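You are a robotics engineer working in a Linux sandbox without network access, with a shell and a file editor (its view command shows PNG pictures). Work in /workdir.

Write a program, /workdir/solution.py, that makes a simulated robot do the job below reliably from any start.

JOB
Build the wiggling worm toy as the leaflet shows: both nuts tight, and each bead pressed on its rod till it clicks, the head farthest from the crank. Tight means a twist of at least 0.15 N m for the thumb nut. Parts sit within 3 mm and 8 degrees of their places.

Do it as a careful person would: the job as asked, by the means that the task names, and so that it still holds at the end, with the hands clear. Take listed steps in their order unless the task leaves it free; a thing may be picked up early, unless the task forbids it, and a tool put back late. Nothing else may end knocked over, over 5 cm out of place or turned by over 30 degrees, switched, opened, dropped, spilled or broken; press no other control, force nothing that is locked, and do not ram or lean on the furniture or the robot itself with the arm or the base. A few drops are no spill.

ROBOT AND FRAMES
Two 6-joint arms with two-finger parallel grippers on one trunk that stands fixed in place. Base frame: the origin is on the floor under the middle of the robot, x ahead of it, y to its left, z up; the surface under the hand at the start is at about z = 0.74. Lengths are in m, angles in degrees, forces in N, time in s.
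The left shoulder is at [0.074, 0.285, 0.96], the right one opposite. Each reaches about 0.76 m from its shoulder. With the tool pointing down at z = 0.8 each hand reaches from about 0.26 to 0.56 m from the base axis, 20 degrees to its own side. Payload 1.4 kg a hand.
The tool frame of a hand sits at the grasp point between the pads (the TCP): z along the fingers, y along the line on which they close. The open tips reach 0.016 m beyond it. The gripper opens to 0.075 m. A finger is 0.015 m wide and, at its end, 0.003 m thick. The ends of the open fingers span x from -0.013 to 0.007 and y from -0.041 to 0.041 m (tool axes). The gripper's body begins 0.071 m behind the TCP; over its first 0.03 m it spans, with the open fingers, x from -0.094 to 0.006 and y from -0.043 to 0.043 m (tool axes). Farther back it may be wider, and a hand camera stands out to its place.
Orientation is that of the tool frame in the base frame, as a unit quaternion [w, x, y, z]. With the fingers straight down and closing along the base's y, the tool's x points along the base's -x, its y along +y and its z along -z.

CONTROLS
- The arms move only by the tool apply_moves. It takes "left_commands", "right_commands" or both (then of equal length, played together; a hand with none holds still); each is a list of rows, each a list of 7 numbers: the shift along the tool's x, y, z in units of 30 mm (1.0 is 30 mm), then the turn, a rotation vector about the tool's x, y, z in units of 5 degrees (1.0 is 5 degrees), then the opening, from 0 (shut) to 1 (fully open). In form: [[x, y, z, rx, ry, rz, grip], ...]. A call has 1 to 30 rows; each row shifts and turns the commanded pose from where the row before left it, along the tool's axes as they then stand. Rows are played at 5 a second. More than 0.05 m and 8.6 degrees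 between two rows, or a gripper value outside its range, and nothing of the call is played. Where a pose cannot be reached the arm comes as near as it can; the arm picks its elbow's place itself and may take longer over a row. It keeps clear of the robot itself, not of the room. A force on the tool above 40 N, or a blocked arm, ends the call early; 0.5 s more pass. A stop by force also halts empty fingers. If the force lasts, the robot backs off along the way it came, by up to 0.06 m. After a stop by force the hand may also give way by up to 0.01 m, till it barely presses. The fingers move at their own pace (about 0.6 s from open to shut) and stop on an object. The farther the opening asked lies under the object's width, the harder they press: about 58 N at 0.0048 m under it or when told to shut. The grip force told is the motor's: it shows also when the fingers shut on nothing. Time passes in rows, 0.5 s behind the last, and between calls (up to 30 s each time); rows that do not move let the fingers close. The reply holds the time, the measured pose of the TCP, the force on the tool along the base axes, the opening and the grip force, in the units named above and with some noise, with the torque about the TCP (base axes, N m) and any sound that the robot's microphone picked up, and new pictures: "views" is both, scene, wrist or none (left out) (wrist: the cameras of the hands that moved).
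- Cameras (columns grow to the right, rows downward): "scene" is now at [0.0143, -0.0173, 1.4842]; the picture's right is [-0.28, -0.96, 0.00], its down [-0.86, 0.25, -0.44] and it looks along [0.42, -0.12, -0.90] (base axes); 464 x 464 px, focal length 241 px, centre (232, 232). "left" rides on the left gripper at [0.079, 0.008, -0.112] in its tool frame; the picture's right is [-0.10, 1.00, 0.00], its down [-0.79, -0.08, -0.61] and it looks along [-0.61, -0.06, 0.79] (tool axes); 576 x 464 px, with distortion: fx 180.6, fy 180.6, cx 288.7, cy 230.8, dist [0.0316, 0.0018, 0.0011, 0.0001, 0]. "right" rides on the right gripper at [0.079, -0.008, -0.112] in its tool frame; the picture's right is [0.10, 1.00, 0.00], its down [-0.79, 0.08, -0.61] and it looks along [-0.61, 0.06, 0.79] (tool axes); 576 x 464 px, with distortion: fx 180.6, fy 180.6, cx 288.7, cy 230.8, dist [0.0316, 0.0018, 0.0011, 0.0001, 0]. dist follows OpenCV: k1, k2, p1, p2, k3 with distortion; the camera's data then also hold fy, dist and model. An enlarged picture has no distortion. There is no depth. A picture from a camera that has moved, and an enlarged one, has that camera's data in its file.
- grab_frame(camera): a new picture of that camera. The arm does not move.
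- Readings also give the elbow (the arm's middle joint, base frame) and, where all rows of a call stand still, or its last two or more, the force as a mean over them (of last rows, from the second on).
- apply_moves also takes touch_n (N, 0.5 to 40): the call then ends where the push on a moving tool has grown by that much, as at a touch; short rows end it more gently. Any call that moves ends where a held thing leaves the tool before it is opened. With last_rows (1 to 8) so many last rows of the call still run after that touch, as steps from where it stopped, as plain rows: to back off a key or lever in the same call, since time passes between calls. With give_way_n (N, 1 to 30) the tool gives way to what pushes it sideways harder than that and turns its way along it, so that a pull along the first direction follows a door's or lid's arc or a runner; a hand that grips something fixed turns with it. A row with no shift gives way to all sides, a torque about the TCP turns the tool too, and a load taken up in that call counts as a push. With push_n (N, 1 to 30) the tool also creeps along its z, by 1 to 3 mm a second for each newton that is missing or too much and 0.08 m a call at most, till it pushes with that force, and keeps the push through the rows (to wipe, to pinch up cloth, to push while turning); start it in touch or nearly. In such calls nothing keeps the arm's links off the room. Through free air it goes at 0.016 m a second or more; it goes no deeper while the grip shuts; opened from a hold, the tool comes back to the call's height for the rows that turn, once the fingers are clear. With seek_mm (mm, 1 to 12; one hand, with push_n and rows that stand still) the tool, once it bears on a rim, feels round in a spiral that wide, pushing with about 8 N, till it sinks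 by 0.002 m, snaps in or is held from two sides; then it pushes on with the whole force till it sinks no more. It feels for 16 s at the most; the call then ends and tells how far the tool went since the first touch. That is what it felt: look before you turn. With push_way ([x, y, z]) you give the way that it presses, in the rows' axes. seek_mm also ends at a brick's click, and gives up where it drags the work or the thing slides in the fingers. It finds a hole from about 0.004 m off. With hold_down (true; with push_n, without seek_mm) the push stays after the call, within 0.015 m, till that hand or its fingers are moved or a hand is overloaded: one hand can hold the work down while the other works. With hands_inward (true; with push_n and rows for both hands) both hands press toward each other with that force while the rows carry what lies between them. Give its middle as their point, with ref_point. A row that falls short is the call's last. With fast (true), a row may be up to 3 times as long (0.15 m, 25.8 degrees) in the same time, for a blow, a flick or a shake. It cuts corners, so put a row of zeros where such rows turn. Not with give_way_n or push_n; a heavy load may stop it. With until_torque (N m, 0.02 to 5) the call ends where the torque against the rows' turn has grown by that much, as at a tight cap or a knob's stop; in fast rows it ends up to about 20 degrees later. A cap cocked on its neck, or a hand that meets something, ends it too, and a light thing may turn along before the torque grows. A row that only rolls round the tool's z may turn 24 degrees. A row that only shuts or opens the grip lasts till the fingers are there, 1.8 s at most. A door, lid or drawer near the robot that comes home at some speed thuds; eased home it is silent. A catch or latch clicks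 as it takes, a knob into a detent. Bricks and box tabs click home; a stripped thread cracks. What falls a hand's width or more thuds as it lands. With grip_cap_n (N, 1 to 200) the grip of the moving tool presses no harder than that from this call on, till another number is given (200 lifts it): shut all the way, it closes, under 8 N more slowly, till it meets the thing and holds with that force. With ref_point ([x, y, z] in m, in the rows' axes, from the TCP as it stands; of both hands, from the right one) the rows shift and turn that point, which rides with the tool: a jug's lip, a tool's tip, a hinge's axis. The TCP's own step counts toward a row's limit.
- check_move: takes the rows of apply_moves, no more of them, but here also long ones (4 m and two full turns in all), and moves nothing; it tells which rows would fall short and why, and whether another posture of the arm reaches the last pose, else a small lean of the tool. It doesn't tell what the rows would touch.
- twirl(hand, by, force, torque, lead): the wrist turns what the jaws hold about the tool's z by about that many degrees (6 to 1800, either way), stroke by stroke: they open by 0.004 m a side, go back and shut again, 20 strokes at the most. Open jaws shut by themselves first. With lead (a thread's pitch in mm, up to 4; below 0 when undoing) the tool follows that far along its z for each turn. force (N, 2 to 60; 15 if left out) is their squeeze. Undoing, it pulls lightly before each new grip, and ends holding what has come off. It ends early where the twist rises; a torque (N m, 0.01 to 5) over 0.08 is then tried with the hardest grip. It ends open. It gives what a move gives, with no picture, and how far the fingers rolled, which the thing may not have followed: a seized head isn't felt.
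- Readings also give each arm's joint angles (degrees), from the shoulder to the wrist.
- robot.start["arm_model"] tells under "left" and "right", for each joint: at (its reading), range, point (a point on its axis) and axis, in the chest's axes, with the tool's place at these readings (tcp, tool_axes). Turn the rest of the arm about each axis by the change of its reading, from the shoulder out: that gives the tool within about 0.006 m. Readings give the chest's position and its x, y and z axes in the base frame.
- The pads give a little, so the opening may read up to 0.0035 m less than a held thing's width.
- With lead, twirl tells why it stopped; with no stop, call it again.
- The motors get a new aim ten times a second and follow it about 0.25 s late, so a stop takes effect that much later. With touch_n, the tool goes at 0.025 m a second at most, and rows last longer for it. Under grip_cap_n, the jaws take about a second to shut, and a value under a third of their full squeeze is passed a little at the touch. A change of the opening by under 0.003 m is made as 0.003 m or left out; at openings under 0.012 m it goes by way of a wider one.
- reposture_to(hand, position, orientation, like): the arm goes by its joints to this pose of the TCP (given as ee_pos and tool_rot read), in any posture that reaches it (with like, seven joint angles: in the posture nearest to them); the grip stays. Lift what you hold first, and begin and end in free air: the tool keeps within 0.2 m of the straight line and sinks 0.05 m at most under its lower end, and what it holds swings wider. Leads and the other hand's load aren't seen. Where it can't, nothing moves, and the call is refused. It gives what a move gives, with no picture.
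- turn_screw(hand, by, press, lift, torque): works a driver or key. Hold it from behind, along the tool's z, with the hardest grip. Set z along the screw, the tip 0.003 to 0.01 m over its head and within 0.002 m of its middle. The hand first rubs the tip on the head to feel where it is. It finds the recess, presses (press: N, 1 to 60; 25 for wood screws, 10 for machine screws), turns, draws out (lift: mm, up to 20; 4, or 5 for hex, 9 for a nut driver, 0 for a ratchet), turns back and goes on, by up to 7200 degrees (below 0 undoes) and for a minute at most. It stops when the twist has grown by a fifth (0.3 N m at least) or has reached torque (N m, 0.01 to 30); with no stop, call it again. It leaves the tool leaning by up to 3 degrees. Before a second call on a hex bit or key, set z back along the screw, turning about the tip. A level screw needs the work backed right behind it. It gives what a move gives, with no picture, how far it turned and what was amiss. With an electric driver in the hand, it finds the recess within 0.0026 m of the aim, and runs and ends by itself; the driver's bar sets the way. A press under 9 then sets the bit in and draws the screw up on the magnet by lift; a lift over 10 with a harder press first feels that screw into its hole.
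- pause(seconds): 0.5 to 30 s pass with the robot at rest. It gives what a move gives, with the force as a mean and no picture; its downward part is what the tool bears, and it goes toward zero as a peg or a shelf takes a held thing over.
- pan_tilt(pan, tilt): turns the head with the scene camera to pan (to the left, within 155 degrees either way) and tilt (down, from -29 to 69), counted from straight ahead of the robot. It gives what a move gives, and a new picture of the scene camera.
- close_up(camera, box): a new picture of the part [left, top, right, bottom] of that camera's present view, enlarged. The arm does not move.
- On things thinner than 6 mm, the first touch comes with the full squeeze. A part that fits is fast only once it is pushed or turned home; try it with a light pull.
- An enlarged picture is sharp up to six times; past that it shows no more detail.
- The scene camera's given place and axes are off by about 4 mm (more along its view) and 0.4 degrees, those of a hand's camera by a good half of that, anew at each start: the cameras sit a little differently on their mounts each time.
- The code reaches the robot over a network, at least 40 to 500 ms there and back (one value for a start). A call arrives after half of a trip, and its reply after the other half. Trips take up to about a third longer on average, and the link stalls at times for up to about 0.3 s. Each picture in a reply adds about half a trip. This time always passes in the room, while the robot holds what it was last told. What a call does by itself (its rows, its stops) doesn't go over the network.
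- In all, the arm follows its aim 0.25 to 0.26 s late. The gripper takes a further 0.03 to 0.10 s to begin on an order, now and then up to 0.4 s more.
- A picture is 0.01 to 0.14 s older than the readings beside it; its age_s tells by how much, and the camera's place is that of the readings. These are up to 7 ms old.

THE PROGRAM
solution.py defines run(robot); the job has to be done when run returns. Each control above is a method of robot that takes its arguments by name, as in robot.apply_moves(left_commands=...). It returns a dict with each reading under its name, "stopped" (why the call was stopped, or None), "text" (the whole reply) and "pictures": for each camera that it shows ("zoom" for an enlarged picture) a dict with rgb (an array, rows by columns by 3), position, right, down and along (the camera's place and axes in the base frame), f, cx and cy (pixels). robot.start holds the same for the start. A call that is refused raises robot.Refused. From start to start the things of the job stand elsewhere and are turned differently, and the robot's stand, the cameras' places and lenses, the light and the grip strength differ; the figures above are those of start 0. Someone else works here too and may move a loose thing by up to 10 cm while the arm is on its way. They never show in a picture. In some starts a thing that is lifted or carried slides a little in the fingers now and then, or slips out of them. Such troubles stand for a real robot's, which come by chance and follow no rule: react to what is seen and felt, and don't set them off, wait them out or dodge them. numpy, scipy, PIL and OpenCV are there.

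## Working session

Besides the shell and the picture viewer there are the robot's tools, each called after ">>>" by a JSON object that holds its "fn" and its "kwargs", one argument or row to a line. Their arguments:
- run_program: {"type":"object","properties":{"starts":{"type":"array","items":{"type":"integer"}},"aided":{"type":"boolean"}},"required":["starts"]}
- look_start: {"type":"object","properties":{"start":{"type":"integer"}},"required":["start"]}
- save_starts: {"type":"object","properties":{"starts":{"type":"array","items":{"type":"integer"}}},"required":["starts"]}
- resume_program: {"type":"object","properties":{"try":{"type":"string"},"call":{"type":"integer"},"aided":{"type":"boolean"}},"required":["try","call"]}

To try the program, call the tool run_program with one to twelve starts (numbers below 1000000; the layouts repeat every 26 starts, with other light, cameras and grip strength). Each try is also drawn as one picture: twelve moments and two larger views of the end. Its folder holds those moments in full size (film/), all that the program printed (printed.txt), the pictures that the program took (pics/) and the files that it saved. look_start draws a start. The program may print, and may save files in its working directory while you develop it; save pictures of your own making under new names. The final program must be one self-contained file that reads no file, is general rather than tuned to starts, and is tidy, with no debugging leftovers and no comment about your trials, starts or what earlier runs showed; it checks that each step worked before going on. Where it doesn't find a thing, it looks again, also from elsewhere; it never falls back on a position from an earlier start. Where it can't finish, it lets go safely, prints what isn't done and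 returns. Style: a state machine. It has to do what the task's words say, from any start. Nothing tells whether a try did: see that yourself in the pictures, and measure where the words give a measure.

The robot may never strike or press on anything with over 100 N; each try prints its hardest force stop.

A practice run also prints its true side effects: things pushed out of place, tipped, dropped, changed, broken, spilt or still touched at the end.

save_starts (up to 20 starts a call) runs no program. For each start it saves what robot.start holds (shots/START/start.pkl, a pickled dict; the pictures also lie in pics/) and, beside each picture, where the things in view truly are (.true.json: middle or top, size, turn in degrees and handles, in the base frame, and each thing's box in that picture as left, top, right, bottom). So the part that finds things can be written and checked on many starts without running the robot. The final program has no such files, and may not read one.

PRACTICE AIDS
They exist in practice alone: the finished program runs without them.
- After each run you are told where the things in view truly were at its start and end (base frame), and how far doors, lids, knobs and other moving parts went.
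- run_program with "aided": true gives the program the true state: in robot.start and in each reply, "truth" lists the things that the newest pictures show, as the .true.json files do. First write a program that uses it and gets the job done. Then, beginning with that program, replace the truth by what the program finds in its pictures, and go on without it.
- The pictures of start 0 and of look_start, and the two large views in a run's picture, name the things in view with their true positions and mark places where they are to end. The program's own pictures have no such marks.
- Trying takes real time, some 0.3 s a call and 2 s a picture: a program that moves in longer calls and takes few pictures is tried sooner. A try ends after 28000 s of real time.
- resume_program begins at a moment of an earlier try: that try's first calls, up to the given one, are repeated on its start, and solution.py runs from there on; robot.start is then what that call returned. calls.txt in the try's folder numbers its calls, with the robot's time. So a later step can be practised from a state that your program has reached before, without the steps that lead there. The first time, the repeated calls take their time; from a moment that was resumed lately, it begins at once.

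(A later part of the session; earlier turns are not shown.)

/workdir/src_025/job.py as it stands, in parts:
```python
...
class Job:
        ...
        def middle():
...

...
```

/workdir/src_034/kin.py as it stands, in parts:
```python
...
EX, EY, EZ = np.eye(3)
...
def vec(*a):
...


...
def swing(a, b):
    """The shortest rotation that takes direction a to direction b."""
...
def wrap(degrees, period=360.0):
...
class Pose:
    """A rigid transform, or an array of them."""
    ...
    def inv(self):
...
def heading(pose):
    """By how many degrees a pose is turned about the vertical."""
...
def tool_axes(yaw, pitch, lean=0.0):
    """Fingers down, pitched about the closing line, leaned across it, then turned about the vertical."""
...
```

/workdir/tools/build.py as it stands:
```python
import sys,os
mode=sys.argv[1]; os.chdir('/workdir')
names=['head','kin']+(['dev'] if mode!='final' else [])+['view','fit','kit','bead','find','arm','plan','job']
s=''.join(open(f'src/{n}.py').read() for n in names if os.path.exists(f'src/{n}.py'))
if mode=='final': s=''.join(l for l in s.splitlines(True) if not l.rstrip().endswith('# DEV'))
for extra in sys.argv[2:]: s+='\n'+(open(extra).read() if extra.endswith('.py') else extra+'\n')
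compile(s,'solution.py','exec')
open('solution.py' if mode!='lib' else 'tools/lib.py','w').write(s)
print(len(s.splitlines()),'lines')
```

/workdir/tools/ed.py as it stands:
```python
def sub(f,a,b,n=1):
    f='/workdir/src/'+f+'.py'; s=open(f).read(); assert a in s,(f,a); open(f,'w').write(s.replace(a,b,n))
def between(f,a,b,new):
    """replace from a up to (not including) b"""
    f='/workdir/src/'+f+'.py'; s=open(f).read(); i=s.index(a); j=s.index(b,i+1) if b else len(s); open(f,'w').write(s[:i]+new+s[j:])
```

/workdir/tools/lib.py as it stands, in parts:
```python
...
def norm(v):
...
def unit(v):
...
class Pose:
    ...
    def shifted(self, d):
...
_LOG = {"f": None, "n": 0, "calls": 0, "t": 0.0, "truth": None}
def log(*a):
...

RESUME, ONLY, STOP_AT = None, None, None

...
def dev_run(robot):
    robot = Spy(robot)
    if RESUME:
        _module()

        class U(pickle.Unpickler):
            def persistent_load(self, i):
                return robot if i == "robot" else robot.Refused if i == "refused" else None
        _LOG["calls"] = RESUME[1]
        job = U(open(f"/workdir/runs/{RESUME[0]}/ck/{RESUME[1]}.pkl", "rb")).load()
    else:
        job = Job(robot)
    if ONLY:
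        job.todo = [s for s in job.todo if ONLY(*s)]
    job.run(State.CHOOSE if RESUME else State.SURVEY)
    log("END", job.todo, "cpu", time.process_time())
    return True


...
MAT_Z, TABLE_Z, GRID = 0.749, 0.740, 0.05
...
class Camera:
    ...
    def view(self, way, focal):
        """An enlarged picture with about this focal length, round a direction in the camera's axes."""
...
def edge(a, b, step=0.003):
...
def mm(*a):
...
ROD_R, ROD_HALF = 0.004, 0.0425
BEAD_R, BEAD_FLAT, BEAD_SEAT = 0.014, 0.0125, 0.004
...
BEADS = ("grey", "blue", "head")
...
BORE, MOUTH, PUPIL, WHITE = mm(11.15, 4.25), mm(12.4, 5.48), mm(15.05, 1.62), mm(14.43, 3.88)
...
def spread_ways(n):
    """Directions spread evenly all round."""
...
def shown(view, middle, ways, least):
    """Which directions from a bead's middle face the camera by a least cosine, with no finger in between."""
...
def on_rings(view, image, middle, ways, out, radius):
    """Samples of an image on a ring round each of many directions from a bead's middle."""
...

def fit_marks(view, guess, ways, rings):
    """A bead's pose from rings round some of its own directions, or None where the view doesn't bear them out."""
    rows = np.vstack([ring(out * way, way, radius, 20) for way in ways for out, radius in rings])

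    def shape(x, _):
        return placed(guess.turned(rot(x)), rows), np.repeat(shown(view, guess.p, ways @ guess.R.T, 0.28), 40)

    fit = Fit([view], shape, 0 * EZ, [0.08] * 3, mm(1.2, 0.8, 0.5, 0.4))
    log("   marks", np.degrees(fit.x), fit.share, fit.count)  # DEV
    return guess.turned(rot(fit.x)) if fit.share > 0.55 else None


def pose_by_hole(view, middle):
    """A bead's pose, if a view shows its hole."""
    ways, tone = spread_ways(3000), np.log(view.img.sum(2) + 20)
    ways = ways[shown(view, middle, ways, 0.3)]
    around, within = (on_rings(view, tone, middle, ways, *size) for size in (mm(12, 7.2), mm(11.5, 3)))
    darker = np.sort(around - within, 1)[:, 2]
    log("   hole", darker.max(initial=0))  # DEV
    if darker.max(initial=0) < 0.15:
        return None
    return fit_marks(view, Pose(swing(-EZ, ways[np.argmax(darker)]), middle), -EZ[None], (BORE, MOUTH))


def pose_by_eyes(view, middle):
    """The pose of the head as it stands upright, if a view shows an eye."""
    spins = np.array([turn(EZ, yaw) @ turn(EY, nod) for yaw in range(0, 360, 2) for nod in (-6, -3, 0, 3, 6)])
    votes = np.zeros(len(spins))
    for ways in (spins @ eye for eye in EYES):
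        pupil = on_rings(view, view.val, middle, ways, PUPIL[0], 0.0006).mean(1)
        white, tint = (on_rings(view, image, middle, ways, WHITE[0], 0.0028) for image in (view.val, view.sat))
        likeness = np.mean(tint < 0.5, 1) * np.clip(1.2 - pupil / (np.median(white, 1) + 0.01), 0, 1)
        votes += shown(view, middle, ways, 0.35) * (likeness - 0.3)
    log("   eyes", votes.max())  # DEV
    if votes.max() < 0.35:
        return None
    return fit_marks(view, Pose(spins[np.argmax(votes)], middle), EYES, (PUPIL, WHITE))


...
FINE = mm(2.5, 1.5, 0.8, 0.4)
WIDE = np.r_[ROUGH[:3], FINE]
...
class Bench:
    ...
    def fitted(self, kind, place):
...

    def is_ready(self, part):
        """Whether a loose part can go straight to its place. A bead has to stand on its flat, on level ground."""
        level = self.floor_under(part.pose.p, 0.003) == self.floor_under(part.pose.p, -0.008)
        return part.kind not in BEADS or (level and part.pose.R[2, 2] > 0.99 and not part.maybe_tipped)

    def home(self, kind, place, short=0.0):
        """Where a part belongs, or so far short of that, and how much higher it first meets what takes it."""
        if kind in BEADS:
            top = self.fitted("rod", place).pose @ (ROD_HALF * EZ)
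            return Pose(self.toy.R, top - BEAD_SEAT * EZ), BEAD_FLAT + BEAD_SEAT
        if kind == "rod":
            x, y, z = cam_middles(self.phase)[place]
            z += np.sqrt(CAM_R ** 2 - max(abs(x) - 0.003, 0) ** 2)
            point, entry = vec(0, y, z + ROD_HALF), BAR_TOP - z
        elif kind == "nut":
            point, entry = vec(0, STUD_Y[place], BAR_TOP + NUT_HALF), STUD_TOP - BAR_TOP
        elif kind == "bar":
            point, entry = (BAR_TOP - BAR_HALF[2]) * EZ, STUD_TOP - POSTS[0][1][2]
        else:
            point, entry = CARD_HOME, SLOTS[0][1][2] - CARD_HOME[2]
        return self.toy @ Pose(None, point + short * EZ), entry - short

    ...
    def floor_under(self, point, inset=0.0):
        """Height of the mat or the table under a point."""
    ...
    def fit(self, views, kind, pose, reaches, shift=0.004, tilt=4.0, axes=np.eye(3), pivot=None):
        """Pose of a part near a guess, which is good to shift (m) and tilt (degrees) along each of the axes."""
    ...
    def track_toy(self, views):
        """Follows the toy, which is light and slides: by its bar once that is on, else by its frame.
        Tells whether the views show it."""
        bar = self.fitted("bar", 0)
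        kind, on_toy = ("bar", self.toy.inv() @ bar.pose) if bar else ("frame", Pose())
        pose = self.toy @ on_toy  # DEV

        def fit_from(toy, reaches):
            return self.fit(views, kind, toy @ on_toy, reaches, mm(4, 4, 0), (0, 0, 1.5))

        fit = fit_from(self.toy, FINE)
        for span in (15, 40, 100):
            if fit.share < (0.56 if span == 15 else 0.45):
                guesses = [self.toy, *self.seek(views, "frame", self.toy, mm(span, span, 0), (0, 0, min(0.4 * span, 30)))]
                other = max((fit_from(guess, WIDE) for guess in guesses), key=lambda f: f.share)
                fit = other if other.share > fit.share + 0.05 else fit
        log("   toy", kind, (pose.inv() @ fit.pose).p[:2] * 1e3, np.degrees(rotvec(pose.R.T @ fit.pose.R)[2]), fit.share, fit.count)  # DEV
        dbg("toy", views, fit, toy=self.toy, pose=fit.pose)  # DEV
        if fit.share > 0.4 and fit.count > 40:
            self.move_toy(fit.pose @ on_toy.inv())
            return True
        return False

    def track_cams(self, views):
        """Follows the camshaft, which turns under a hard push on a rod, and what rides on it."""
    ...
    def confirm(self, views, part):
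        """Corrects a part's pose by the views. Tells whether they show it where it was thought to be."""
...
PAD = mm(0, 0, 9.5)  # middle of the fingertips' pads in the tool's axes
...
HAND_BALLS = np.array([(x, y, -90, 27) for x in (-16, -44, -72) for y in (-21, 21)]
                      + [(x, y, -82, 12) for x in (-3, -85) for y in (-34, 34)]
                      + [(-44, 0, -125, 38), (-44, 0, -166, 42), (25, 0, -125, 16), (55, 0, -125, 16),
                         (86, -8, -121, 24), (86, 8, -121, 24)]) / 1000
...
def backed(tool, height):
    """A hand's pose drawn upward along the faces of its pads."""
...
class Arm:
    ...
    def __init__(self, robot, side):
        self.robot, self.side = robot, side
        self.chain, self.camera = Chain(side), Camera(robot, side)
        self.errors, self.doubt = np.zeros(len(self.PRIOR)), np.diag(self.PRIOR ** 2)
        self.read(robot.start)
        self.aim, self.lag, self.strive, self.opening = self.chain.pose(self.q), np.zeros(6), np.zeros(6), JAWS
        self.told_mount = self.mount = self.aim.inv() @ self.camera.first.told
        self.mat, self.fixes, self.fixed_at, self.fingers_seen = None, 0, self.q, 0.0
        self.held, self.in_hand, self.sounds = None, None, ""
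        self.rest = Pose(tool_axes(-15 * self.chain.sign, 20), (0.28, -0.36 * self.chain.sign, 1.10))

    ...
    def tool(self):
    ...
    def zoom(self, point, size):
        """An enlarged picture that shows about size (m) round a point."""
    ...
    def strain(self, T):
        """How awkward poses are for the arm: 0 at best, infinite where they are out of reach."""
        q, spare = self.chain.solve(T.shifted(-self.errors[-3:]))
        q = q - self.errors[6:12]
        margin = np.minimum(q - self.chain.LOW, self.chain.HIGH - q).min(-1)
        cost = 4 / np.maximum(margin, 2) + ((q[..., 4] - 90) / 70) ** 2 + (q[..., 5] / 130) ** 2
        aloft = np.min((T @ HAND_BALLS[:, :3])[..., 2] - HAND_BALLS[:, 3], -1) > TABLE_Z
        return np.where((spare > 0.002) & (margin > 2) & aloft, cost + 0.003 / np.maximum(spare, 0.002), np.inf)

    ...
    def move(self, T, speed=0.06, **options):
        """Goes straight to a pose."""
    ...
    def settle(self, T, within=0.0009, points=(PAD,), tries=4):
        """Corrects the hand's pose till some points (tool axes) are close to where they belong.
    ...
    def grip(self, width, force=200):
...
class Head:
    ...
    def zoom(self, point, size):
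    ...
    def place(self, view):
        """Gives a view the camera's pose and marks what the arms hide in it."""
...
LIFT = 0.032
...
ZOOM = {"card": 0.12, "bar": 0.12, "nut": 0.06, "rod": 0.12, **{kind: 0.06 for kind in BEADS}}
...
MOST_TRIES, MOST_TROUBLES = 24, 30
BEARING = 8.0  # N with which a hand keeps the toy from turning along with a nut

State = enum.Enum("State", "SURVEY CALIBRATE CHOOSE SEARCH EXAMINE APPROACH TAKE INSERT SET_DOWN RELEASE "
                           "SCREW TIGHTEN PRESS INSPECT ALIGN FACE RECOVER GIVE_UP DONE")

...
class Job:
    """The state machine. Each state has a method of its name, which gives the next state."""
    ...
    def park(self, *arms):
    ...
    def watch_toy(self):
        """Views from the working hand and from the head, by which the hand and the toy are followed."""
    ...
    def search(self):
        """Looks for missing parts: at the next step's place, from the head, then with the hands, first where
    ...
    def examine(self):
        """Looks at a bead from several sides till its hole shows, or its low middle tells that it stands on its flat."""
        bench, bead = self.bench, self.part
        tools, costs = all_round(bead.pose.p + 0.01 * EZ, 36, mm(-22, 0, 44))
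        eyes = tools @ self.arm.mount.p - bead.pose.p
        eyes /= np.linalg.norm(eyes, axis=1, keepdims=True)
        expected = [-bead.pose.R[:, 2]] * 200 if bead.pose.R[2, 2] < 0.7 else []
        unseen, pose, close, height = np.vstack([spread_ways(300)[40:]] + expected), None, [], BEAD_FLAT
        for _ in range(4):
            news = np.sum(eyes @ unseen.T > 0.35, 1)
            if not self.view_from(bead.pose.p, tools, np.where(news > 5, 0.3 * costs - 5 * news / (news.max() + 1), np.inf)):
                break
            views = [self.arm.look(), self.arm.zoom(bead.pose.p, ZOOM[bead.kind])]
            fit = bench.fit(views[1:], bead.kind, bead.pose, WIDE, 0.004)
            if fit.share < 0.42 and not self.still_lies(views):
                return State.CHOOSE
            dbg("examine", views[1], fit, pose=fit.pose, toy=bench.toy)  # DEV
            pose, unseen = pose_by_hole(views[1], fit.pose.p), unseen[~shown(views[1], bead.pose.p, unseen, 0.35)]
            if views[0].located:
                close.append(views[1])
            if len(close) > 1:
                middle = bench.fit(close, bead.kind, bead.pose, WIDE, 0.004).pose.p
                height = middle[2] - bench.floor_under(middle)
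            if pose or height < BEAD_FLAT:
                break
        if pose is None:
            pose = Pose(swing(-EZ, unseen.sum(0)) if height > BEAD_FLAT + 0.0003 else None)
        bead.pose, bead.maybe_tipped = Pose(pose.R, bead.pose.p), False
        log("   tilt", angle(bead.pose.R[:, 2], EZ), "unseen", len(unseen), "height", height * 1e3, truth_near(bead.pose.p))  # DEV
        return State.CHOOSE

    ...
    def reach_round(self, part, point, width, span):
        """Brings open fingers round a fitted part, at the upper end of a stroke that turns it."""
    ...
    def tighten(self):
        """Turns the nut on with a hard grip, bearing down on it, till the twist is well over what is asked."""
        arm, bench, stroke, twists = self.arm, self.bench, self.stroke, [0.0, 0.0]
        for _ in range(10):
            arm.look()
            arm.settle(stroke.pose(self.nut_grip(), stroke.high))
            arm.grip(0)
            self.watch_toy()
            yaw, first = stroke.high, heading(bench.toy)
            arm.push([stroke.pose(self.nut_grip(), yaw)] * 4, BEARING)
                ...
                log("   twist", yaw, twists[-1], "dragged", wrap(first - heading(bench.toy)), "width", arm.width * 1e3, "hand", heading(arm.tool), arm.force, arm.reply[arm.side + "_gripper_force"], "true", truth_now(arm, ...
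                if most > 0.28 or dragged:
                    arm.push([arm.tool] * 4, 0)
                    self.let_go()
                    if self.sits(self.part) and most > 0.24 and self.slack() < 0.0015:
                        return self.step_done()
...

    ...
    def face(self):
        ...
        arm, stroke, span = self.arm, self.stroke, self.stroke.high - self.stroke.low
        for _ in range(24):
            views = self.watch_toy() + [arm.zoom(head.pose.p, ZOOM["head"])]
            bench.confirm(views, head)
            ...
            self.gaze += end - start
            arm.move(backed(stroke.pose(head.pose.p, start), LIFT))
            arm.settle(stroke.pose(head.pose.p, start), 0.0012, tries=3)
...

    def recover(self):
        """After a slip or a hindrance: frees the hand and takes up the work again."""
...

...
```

```bash
cd /workdir && grep -l "leant" runs/0{28,34}*/log.txt; cd tools && cat > e1.py <<'EOF'
from ed import *
between('bead','def pose_by_hole','def pose_by_eyes','''def darkest_spot(view, middle):
    """How much darker than round it the spot of a bead is that looks most like its hole, and its direction."""
    ways, tone = spread_ways(3000), np.log(view.img.sum(2) + 20)
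    around, within = (on_rings(view, tone, middle, ways, *size) for size in (mm(12, 7.2), mm(11.5, 3)))
    darker = np.sort(around - within, 1)[:, 2] * shown(view, middle, ways, 0.3)
    return darker.max(), ways[np.argmax(darker)]


def pose_by_hole(view, middle):
    """A bead's pose, if a view shows its hole."""
    darker, way = darkest_spot(view, middle)
    log("   hole", darker)  # DEV
    return fit_marks(view, Pose(swing(-EZ, way), middle), -EZ[None], (BORE, MOUTH), 0.41) if darker > 0.15 else None


''')
sub('bead','def fit_marks(view, guess, ways, rings):','def fit_marks(view, guess, ways, rings, least):')
sub('bead','if fit.share > 0.55 else None','if fit.share > least else None')
sub('bead','EYES, (PUPIL, WHITE))','EYES, (PUPIL, WHITE), 0.55)')
sub('job','''        unseen, pose, close, height = np.vstack([spread_ways(300)[40:]] + expected), None, [], BEAD_FLAT
''','''        unseen, close, spots, pose, height = np.vstack([spread_ways(450)[160:]] + expected), [], [], None, BEAD_FLAT
''')
sub('job','''            if views[0].located:
                close.append''','''            spots.append(darkest_spot(views[1], fit.pose.p))
            if views[0].located:
                close.append''')
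sub('job','''        if pose is None:
            pose = Pose(swing(-EZ, unseen.sum(0)) if height > BEAD_FLAT + 0.0003 else None)
        bead.pose, bead.maybe_tipped = Pose(pose.R, bead.pose.p), False
''','''        if pose is None and height > BEAD_FLAT + 0.0003 and bench.is_level(bead.pose.p):
            pose = Pose(swing(-EZ, max(spots + [(0.18, unseen.sum(0) - EZ)], key=lambda spot: spot[0])[1]))
        bead.pose, bead.maybe_tipped = Pose(pose and pose.R, bead.pose.p), False
''')
between('find','    def is_ready(self','    def home(','''    def is_level(self, point):
        """Whether a bead at a point is clear of the mat's edge."""
        return self.floor_under(point, 0.005) == self.floor_under(point, -0.0145)

    def is_ready(self, part):
        """Whether a loose part can go straight to its place. A bead has to stand on its flat, on level ground."""
        return part.kind not in BEADS or (self.is_level(part.pose.p) and part.pose.R[2, 2] > 0.99 and not part.maybe_tipped)

''')
sub('find','if fit.share > 0.4 and fit.count > 40:\n            self.move_toy','if fit.share > (0.34 if self.fitted("rod", 0) else 0.4) and fit.count > 40:\n            self.move_toy')
sub('arm','- HAND_BALLS[:, 3], -1) > TABLE_Z','- HAND_BALLS[:, 3], -1) > MAT_Z + 0.006')
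sub('arm','Pose(tool_axes(-15 * self.chain.sign, 20), (0.28, -0.36 * self.chain.sign, 1.10))','Pose(tool_axes(-15 * self.chain.sign, 26), (0.30, -0.37 * self.chain.sign, 1.07))')
between('job','        for _ in range(24):\n            views = self.watch_toy() + [arm.zoom(head','            arm.move(backed(stroke.pose(head.pose.p, start), LIFT))','''        for k in range(24):
            views = self.watch_toy() + [arm.zoom(head.pose.p, ZOOM["head"])]
            bench.confirm(views, head)
            face, expected = pose_by_eyes(views[2], head.pose.p), self.gaze
            self.gaze = heading(bench.toy.inv() @ face) if face else expected
            log("   face", bool(face), self.gaze)  # DEV
            if abs(self.gaze) < 2.5:
                break
            sprung_back = np.clip(wrap(self.gaze - expected), -6, 6) if k else 0
            start, end = (stroke.low + stroke.high + np.clip(self.gaze + sprung_back, -span, span) * vec(1, -1)) / 2
            self.gaze += end - start
''')
EOF
python3 e1.py && python3 build.py lib && grep -n "def swing" -A6 ../src/kin.py; python3 twists.py '034*' | cut -c1-250
```

```text
runs/028_start78/log.txt
runs/028_start87/log.txt
runs/028_start94/log.txt
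2565 lines
43:def swing(a, b):
44-    """The shortest rotation that takes direction a to direction b."""
45-    n = np.cross(unit(a), unit(b))
46-    return turn(n, angle(a, b)) if norm(n) > 1e-9 else np.eye(3)
47-
48-
49-def wrap(degrees, period=360.0):
107 10 9 3 11 6 14 13 19 18 21 19 7 20 21 32 34 OK
107 2 9 2 5 4 7 11 16 15 20 26 23 16 16 14 17 14 16 16 17 14 13 16 19 20 25 18 26 21 22 20 23 29 25 | 34 OK
111 4 5 1 6 8 4 9 6 15 22 27 23 30 OK
111 6 3 6 7 3 5 8 6 3 4 11 16 29 28 OK
113 1 5 11 6 11 2 18 21 28 29 OK
113 5 6 2 9 6 6 10 8 9 9 12 14 16 15 15 12 20 16 21 20 23 26 24 25 28 28 26 27 | 39(0.6) OK
114 5 6 4 1 6 8 18 20 23 10 16 25 27 39 OK
114 5 9 9 7 7 1 9 3 9 22 28 29 OK
115 -1 4 7 3 8 9 6 8 9 7 2 6 8 10 12 7 10 6 8 20 18 21 | 7 10 20 26 23(2.1) OK
115 3 6 6 6 7 10 4 7 6 19 25 26 43 OK
122 7 2 5 7 6 7 6 15 21 21 18 32 20 15 14 23 37 OK
123 6 4 4 5 4 8 5 17 20 21 33 28 OK
123 4 3 3 7 6 0 3 5 12 12 17 22 25 33 OK
124 9 8 4 7 7 8 6 10 21 25 23 11 14 24 28 36 OK
124 4 11 6 1 3 7 2 7 7 12 12 12 9 8 14 14 13 17 12 14 18 17 17 20 22 20 22 11 | 24 34 OK
126 3 13 7 9 8 8 9 10 17 23 28 35 OK
126 3 3 2 0 5 9 7 11 12 11 13 20 13 18 17 21 16 20 19 20 23 24 26 28 20(0.5) 29(0.5) OK
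127 10 7 6 5 2 6 6 13 15 18 23 26 31 OK
127 4 3 2 5 12 7 9 6 9 17 20 32 32 OK
128 0 6 5 0 4 10 12 21 26 23 40 OK
128 4 2 4 5 3 3 7 8 5 13 14 22 26 30 OK
```

```bash
cd /workdir && cat > tools/tw2.py <<'EOF'
import sys,glob,re
for f in sorted(glob.glob(f'/workdir/runs/{sys.argv[1]}/log.txt')):
    S=[]
    for l in open(f):
        if 'TIGHTEN' in l: S.append([])
        m=re.search(r'twist (\S+) (\S+) dragged (\S+).*true \(.*\}, (\S+)\)',l)
        if m and m[4]!='None': S[-1].append((float(m[1]),float(m[2]),float(m[4])))
    for s in S:
        if s: print(f.split('/')[-2][9:],'end',s[-1][2],' '.join(f'{a-s[-1][2]:.0f}:{100*t:.0f}' for y,t,a in s[-11:]))
EOF
python3 tools/tw2.py '034*'
```

```text
107 end 2156.0 -14:14 -11:13 -9:19 -6:18 -5:21 -4:19 -4:7 -4:20 -4:21 -2:32 0:34
107 end 2224.0 -25:20 -23:25 -20:18 -17:26 -14:21 -11:22 -9:20 -6:23 -3:29 0:25 0:34
111 end 2164.0 -51:1 -45:6 -38:8 -31:4 -24:9 -17:6 -10:15 -8:22 -5:27 -3:23 0:30
111 end 2169.0 -58:7 -51:3 -44:5 -38:8 -31:6 -24:3 -17:4 -10:11 -5:16 -2:29 0:28
113 end 2164.0 -41:1 -38:5 -36:11 -29:6 -22:11 -15:2 -8:18 -5:21 -3:28 0:29
113 end 2221.0 -25:21 -23:20 -20:23 -17:26 -14:24 -11:25 -8:28 -6:28 -3:26 -1:27 0:39
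114 end 2156.0 -26:1 -20:6 -13:8 -7:18 -5:20 -5:23 -5:10 -5:16 -4:25 -2:27 0:39
114 end 2166.0 -55:9 -53:9 -46:7 -39:7 -32:1 -25:9 -18:3 -11:9 -5:22 -3:28 0:29
115 end 2164.0 -33:10 -30:6 -23:8 -17:20 -15:18 -13:21 -11:7 -8:10 -6:20 -3:26 0:23
115 end 2172.0 -56:6 -49:6 -42:7 -35:10 -28:4 -21:7 -15:6 -8:19 -5:25 -3:26 0:43
122 end 2158.0 -18:6 -12:15 -9:21 -6:21 -4:18 -2:32 -2:20 -2:15 -2:14 -1:23 0:37
123 end 2167.0 -47:4 -44:4 -37:5 -30:4 -23:8 -17:5 -10:17 -8:20 -5:21 -2:33 0:28
123 end 2166.0 -47:7 -40:6 -33:0 -27:3 -20:5 -13:12 -10:12 -8:17 -5:22 -3:25 0:33
124 end 2159.0 -27:8 -20:6 -13:10 -7:21 -5:25 -4:23 -4:11 -4:14 -4:24 -2:28 0:36
124 end 2210.0 -17:14 -14:18 -11:17 -8:17 -6:20 -3:22 -1:20 0:22 0:11 0:24 0:34
126 end 2164.0 -44:13 -41:7 -38:9 -35:8 -28:8 -21:9 -14:10 -8:17 -6:23 -3:28 0:35
126 end 2224.0 -27:21 -24:16 -21:20 -18:19 -16:20 -13:23 -10:24 -8:26 -5:28 -2:20 0:29
127 end 2156.0 -48:6 -41:5 -34:2 -27:6 -21:6 -14:13 -11:15 -8:18 -6:23 -3:26 0:31
127 end 2170.0 -56:2 -49:5 -42:12 -35:7 -28:9 -21:6 -15:9 -8:17 -5:20 -3:32 0:32
128 end 2166.0 -44:0 -41:6 -38:5 -31:0 -24:4 -17:10 -11:12 -8:21 -5:26 -3:23 0:40
128 end 2166.0 -52:5 -45:3 -37:3 -31:7 -24:8 -17:5 -10:13 -8:14 -5:22 -2:26 0:30
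```

```bash
cd /workdir
grep -h " inspect " runs/034*/log.txt | sed 's/  */ /g; s/ toy.*//; s/.*phase/phase/' | cut -c1-100; sed -n '/def track_cams/,/def update/p' src/find.py | head -75; ls runs/034_start127/ck | sort -n | tail -2
```

```text
phase 8.374 face 180 sway [3.77 0.79 2.27 2.3 3.98 2.14 2.42 3. ]
phase 8.208 face 1.809 sway [3.61 0.64 2.61 2.15 3.99 2.42 2.97 3.7 ]
phase 5.527 face -69.441 sway [3.86 0.64 3.81 4.5 2.2 2.69 1.78 5.08]
phase 10.07 face -0.155 sway [3.78 0.85 3.79 4.73 1.92 2.81 2.02 3.81]
phase 8.851 face -88.422 sway [4.16 2.57 2.94 3.45 3.13 4.38 1.25 3.95]
phase 8.932 face 1.654 sway [4.5 2.38 3.93 3.43 2.87 4.3 1.3 3.16]
phase -3.599 face 76.093 sway [0.9 1.78 3.02 1.18 4.53 3.26 3.67 4.82]
phase -4.074 face 1.881 sway [0.95 1.51 3. 1.36 4.54 3.23 3.8 2.8 ]
phase -0.881 face 92.968 sway [3.77 2.64 3.84 4.37 3.12 3.52 1.69 2.35]
phase -1.752 face 0.0 sway [3.98 2.48 3.69 4.09 3.42 3.36 1.58 2.88]
phase 7.531 face 180 sway [3.43 2.68 3.76 3.84 2.59 3.84 2.32 5.07]
phase 6.86 face 46.448 sway [4.18 2.63 4.11 4.07 2.58 4.27 2.73 4.05]
phase 6.376 face 3.151 sway [4.48 2.58 4.47 4.18 2.5 4.6 2.84 3.81]
phase 9.29 face -58.285 sway [3.49 1.74 3.87 3.61 3.46 4.98 3.55 4.18]
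phase 8.702 face -0.437 sway [3.56 1.61 3.97 3.92 3.55 5.13 3.73 3.31]
phase -8.045 face 97.198 sway [0.93 1.12 3.88 3.74 4.97 3.49 3.21 6.05]
phase -8.425 face 3.217 sway [0.84 1.21 3.85 3.38 5.14 3.69 3.2 2.72]
phase -2.452 face -54.063 sway [3.25 2.29 3.77 3.62 2.06 2.68 3.13 3.73]
phase -3.758 face -0.384 sway [3.11 2.33 3.75 3.68 2.18 2.43 3.02 2.45]
phase 4.672 face -51.786 sway [3.03 2.94 3.14 3.77 2.75 3.89 1. 4.29]
phase 5.098 face -0.066 sway [3.25 2.89 3.34 4.03 2.82 4.07 1.1 3.3 ]
    def track_cams(self, views):
        """Follows the camshaft, which turns under a hard push on a rod, and what rides on it."""
        def shape(x, view):
            eye = self.toy.inv() @ view.pose.p
            rows = np.vstack([flanks(c - CAM_HALF * EY, c + CAM_HALF * EY, CAM_R, eye, 6) for c in cam_middles(x[0])])
            return placed(self.toy, rows), np.ones(len(rows), bool)

        def sight(_, view, points):
            return self.in_sight(view, points, boxes=FRAME_BOXES)

        fit = max((Fit(views, shape, [self.phase + d], [20], FINE, COLOURS["cam"], sight) for d in range(0, 360, 40)),
                  key=lambda f: f.count * f.share)
        log("   cams", wrap(fit.x[0]), fit.share, fit.count, fit.error)  # DEV
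        if fit.share > 0.55 and fit.count > 15:
            before = [self.home("rod", i)[0].p for i in range(8)]
            self.phase = wrap(fit.x[0])
            for part in self.parts:
                if part.place is not None and part.kind in BEADS + ("rod",):
                    part.pose = part.pose.shifted(self.home("rod", part.place)[0].p - before[part.place])
        return fit  # DEV

    def round_spots(self, view, kind, near=None, radius=0.0):
        """Places where something round of the kind's size and colour seems to lie, best first."""
        size, height = (NUT_R, NUT_HALF) if kind == "nut" else (BEAD_R, BEAD_FLAT)
        x, y = np.meshgrid(np.arange(-0.23, 0.32, 0.003), np.arange(-0.56, 0.45, 0.003))
        X = self.site @ np.c_[x.ravel(), y.ravel(), np.zeros(x.size)]
        if near is not None:
            X = X[np.linalg.norm((X - near)[:, :2], axis=1) < radius]
        X[:, 2] = self.floor_under(X, -0.006) + height
        mask = COLOURS[kind](view).astype(np.float32)
        X = X[view.inside(view.project(X), 5) & (view.scale(X) * size > 7)]
        X = X[view.sample(view.project(X), cv2.blur(mask, (15, 15))) > 0.4]
        X = X[self.in_sight(view, X + 0.004 * EZ)]
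        X = X[self.room(*self.parts).clearance(np.c_[X + 0.009 * EZ, np.full(len(X), 0.009)][:, None]) > 0]
        u = np.cross(X - view.pose.p, view.pose.R[:, 1])
        v = np.cross(X - view.pose.p, u)
        u, v = (size * a / np.linalg.norm(a, axis=1, keepdims=True) for a in (u, v))
        a = np.arange(16)[:, None] * np.pi / 8
        uv = view.project(X)
        spokes = (view.project(X + u) - uv)[:, None] * np.cos(a) + (view.project(X + v) - uv)[:, None] * np.sin(a)
        core, inner, outer = (uv[:, None] + k * spokes for k in (0.45, 0.78, 1.22))
        fill = (view.sample(core, mask).mean(1) + view.sample(inner, mask).mean(1)) / 2
        step = np.linalg.norm(np.sqrt(view.sample(inner) + 4) - np.sqrt(view.sample(outer) + 4), axis=2)
        rim = np.minimum(step / 1.6, 1).mean(1)
        spots = []
        for i in np.argsort(-(fill + rim - 0.5 * view.sample(outer, mask).mean(1))):
            if fill[i] > 0.68 and rim[i] > 0.7 and all(norm(X[i] - s) > 0.007 for s in spots):
                spots.append(X[i])
        return spots[:60]

    def resting_tilts(self, point, reach, tilt):
        """Ways for a flat part to lie at a point: level, or leaning over an edge of the mat."""
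        p = self.site.inv() @ point
        ways = [np.eye(3)]
        for out, gap in ((-EX, p[0] - MAT[0][0]), (-EY, p[1] - MAT[0][1]), (EY, MAT[1][1] - p[1])):
            if abs(gap) < reach:
                ways.append(turn(np.cross(EZ, self.site.R @ out), tilt))
        return ways

    def find_round(self, views, kind, near=None, radius=0.0):
        """Fits of the loose nuts, or beads of a kind, that the views show."""
        found, (share, count) = [], (0.66, 35) if kind == "grey" else (0.58, 25)
        for view in views:
            for spot in self.round_spots(view, kind, near, radius):
                if any(norm(spot - f.pose.p) < 0.02 for f in found):
                    continue
                guesses = [Pose(None, spot)]
                if kind == "nut":
                    edgewise = view.on_level(view.project(spot), MAT_Z + 0.0035)
                    guesses += [Pose(R, edgewise) for R in self.resting_tilts(spot, 0.02, 32)[1:]]
                shift = mm(5, 5, 2 if kind == "nut" else 0)
                fit = max((self.fit(views, kind, g, ROUGH[1:], shift, (5, 5, 15)) for g in guesses), key=lambda f: f.share)
                if fit.share > share and fit.count > count and all(norm(fit.pose.p - f.pose.p) > 0.02 for f in found):
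                    found.append(fit)
        return found
1122.pkl
1139.pkl
```

```bash
cd /workdir && sed -n '/def update/,$p' src/find.py
```

```text
    def update(self, views, kinds, near=None, radius=0.0):
        """Adds the loose parts that the views show and that aren't known yet."""
        for kind in kinds:
            for fit in self.find(views, kind, near, radius):
                if all(norm(p - fit.pose.p) > 0.015 for p in [part.pose.p for part in self.parts] + self.empty_spots):
                    self.parts.append(Part(kind, fit.pose))

    def confirm(self, views, part):
        """Corrects a part's pose by the views. Tells whether they show it where it was thought to be."""
        loose, pivot, guesses = part.place is None, None, [part.pose]
        shift, tilt = mm(4, 4, 1) if loose else mm(2, 2, 2), (3, 3, 2)
        if part.kind == "nut":
            tilt = (3, 3, 15) if loose else (0, 0, 10)
        elif part.kind in BEADS and loose:
            shift = mm(4, 4, 0)
        elif part.kind == "rod" and part.pose.R[2, 2] > 0.9:
            shift, tilt, pivot = mm(1, 1, 0.3), (0.3, 0.3, 0), part.pose @ mm(0, 0, -30)
            if not loose:
                shift, tilt, pivot = mm(0.4, 0.4, 0.3), (3, 3, 0), self.toy @ vec(0, ROD_Y[part.place], BAR_TOP - BAR_HALF[2])
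                guesses = [self.home("rod", part.place)[0].turned(turn(axis, 2), pivot) for axis in (EX, EY, -EX, -EY)]
        fit = max((self.fit(views, part.kind, guess, reaches, shift, tilt, pivot=pivot)
                   for guess in guesses for reaches in (FINE, WIDE)), key=lambda f: f.share)
        log("   seen", part.kind, (fit.pose.p - part.pose.p) * 1e3, np.degrees(rotvec(fit.pose.R @ part.pose.R.T)), fit.share, fit.count, "sw", fit.x[-1])  # DEV
        dbg(("loose_" if loose else "fitted_") + part.kind, views, fit, pose=fit.pose, toy=self.toy)  # DEV
        if fit.share < 0.42:
            return False
        part.pose = fit.pose
        return True
```

```bash
cd /workdir/tools && cat > e1.py <<'EOF'
from ed import *
sub('find','    def round_spots(self','''    def sway(self, views, bead):
        """Measures how far a bead that is home stands aside of the axis of its rod's hole."""
        upright = self.home("rod", bead.place)[0].p + (ROD_HALF - BEAD_SEAT) * EZ
        guess = bead.pose.shifted((upright - bead.pose.p) * EZ)
        fit = max((self.fit(views, bead.kind, guess, reaches, mm(3, 3, 0)) for reaches in (FINE, WIDE)), key=lambda f: f.share)
        bead.pose = fit.pose if fit.share > 0.42 else guess
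        log("   sway", bead.place, (bead.pose.p - upright)[:2] * 1e3, fit.share, fit.count, true_sway(self, bead.place))  # DEV
        return bead.pose.p - upright

    def round_spots(self''')
sub('dev','RESUME, ONLY, STOP_AT = None','''def true_sway(bench, i):
    T = _LOG["truth"] or []
    bar = next((t for t in T if t["name"] == "guide bar"), None)
    if not bar:
        return ""
    off = np.array(bar["centre"]) - bench.home("bar", 0)[0].p
    axis = bench.home("rod", i)[0].p + off
    near = [t for t in T if norm((np.array(t["centre"]) - axis)[:2]) < 0.012 and t is not bar]
    return " ".join(f"{t['name'][-4:]} {((np.array(t['centre']) - axis)[:2] * 1e3).round(1)} t{t.get('tilt')}" for t in near)


RESUME, ONLY, STOP_AT = None''')
sub('dev','    if RESUME:\n','    resume = RESUME and robot.start["t"] > 0\n    if resume:\n')
sub('dev','State.CHOOSE if RESUME else','State.CHOOSE if resume else')
sub('job','INSPECT ALIGN FACE RECOVER','INSPECT ALIGN FACE STRAIGHTEN RECOVER')
sub('job','    def recover(self):','''    def straighten(self):
        """Stands a leaning rod upright. Its bead is led a little past the axis, which levers its foot to the middle."""
        bench, bead, width = self.bench, self.part, 2 * BEAD_R + 0.012

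        def measured():
            return bench.sway(self.watch_toy()[1:] + [arm.zoom(bead.pose.p, ZOOM[bead.kind])], bead)

        self.reach_round(bead, bead.pose.p, width, 0)
        arm, yaw = self.arm, (self.stroke.low + self.stroke.high) / 2
        for _ in range(4):
            sway = now = measured()
            if norm(sway) < SWAY:
                break
            arm.settle(self.stroke.pose(bead.pose.p, yaw), 0.0012, tries=3)
            arm.grip(0, 2)
            log("   held", arm.width * 1e3, arm.reply[arm.side + "_gripper_force"], (arm.tool @ PAD - bead.pose.p) * 1e3)  # DEV
            for past in mm(0, 1.4, 1.4, 1.4, 1.4):
                now = measured()
                if now @ unit(sway) < -0.0009:
                    break
                arm.move(arm.tool.shifted(-past * unit(sway) - now), 0.01)
            arm.grip(width)
            log("   opened")  # DEV
        arm.move(backed(arm.tool, LIFT))
        return State.INSPECT

    def recover(self):''')
sub('job','BEARING = 8.0  # N with which a hand keeps the toy from turning along with a nut\n','BEARING = 9.0  # N with which a hand keeps the toy from turning along with a nut\nSWAY = 0.0023  # how far a bead may stand aside of its rod\'s hole\n')
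sub('job','if most > 0.28 or dragged:','if most > 0.31 or dragged:')
sub('job','and most > 0.24 and','and most > 0.26 and')
EOF
python3 e1.py; cat > ../exp/e35.py <<'EOF'


def _inspect(self):
    bench = self.bench
    for rounds in range(2):
        self.park(*self.arms)
        views = [self.head.zoom(bench.toy @ mm(0, y, 90), 0.24) for y in (-70, 70)]
        bench.track_toy(views)
        bench.track_cams(views)
        f = bench.fit(views, "frame", bench.toy, FINE, mm(2, 2, 0), (0, 0, 1))
        log("  X frame", (bench.toy.inv() @ f.pose).p * 1e3, heading(bench.toy.inv() @ f.pose), f.share)
        beads = sorted((p for p in bench.parts if p.kind in BEADS), key=lambda p: p.place)
        for p in beads:
            bench.sway(views, p)
        if rounds == 0:
            for self.part in beads:
                self.straighten()
    return State.DONE


Job.inspect = _inspect
EOF
cd .. && python3 tools/build.py dev exp/e35.py 'RESUME=("034_start127",1139)'
```

```text
2637 lines
```

>>> {"fn": "resume_program", "kwargs": {
  "try": "034_start127",
  "call": 1139,
  "aided": true
}}

```text
start 127: the program ran to its end; ended at 1975 s after 336 calls; force stops 0; side effects: none; picture: runs/035_start127/film.png
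truly, at the start (base frame, m): guide bar middle [0.315, -0.113, 0.758], turned -90.0 degrees; grass card middle [0.56, -0.113, 0.773], turned -90.0 degrees; push rod middle [0.37, 0.154, 0.791], turned -90.0 degrees; push rod middle [0.42, 0.154, 0.791], turned -90.0 degrees; push rod middle [0.47, 0.154, 0.791], turned -90.0 degrees; push rod middle [0.52, 0.154, 0.791], turned -90.0 degrees; push rod middle [0.37, 0.106, 0.791], turned -90.0 degrees; push rod middle [0.42, 0.106, 0.791], turned -90.0 degrees; push rod middle [0.47, 0.106, 0.791], turned -90.0 degrees; push rod middle [0.52, 0.106, 0.791], turned -90.0 degrees; thumb nut middle [0.367, -0.104, 0.755], turned 6.0 degrees; thumb nut middle [0.269, -0.141, 0.755], turned 169.0 degrees; head bead middle [0.345, -0.434, 0.762], turned 122.0 degrees; body bead middle [0.436, -0.33, 0.762], turned -138.0 degrees; body bead middle [0.494, -0.418, 0.762], turned 50.0 degrees; body bead middle [0.279, -0.319, 0.762], turned -153.0 degrees
truly, at the end (base frame, m): guide bar middle [0.451, -0.109, 0.832], turned -92.0 degrees; grass card middle [0.419, -0.109, 0.784], turned -91.0 degrees; push rod middle [0.451, -0.154, 0.854], turned -137.0 degrees; push rod middle [0.45, -0.125, 0.848], turned -119.0 degrees; push rod middle [0.452, -0.065, 0.848], turned -107.0 degrees; push rod middle [0.452, -0.094, 0.845], turned -122.0 degrees; push rod middle [0.448, -0.214, 0.854], turned -137.0 degrees; push rod middle [0.45, -0.185, 0.857], turned -116.0 degrees; push rod middle [0.455, -0.036, 0.855], turned -107.0 degrees; push rod middle [0.455, -0.004, 0.857], turned -109.0 degrees; thumb nut middle [0.455, 0.037, 0.847], turned 2.0 degrees; thumb nut middle [0.447, -0.255, 0.847], turned 97.0 degrees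; head bead middle [0.457, -0.004, 0.897], turned -143.0 degrees; body bead middle [0.453, -0.154, 0.893], turned -26.0 degrees; body bead middle [0.452, -0.067, 0.888], turned 145.0 degrees; body bead middle [0.453, -0.095, 0.885], turned -33.0 degrees
```

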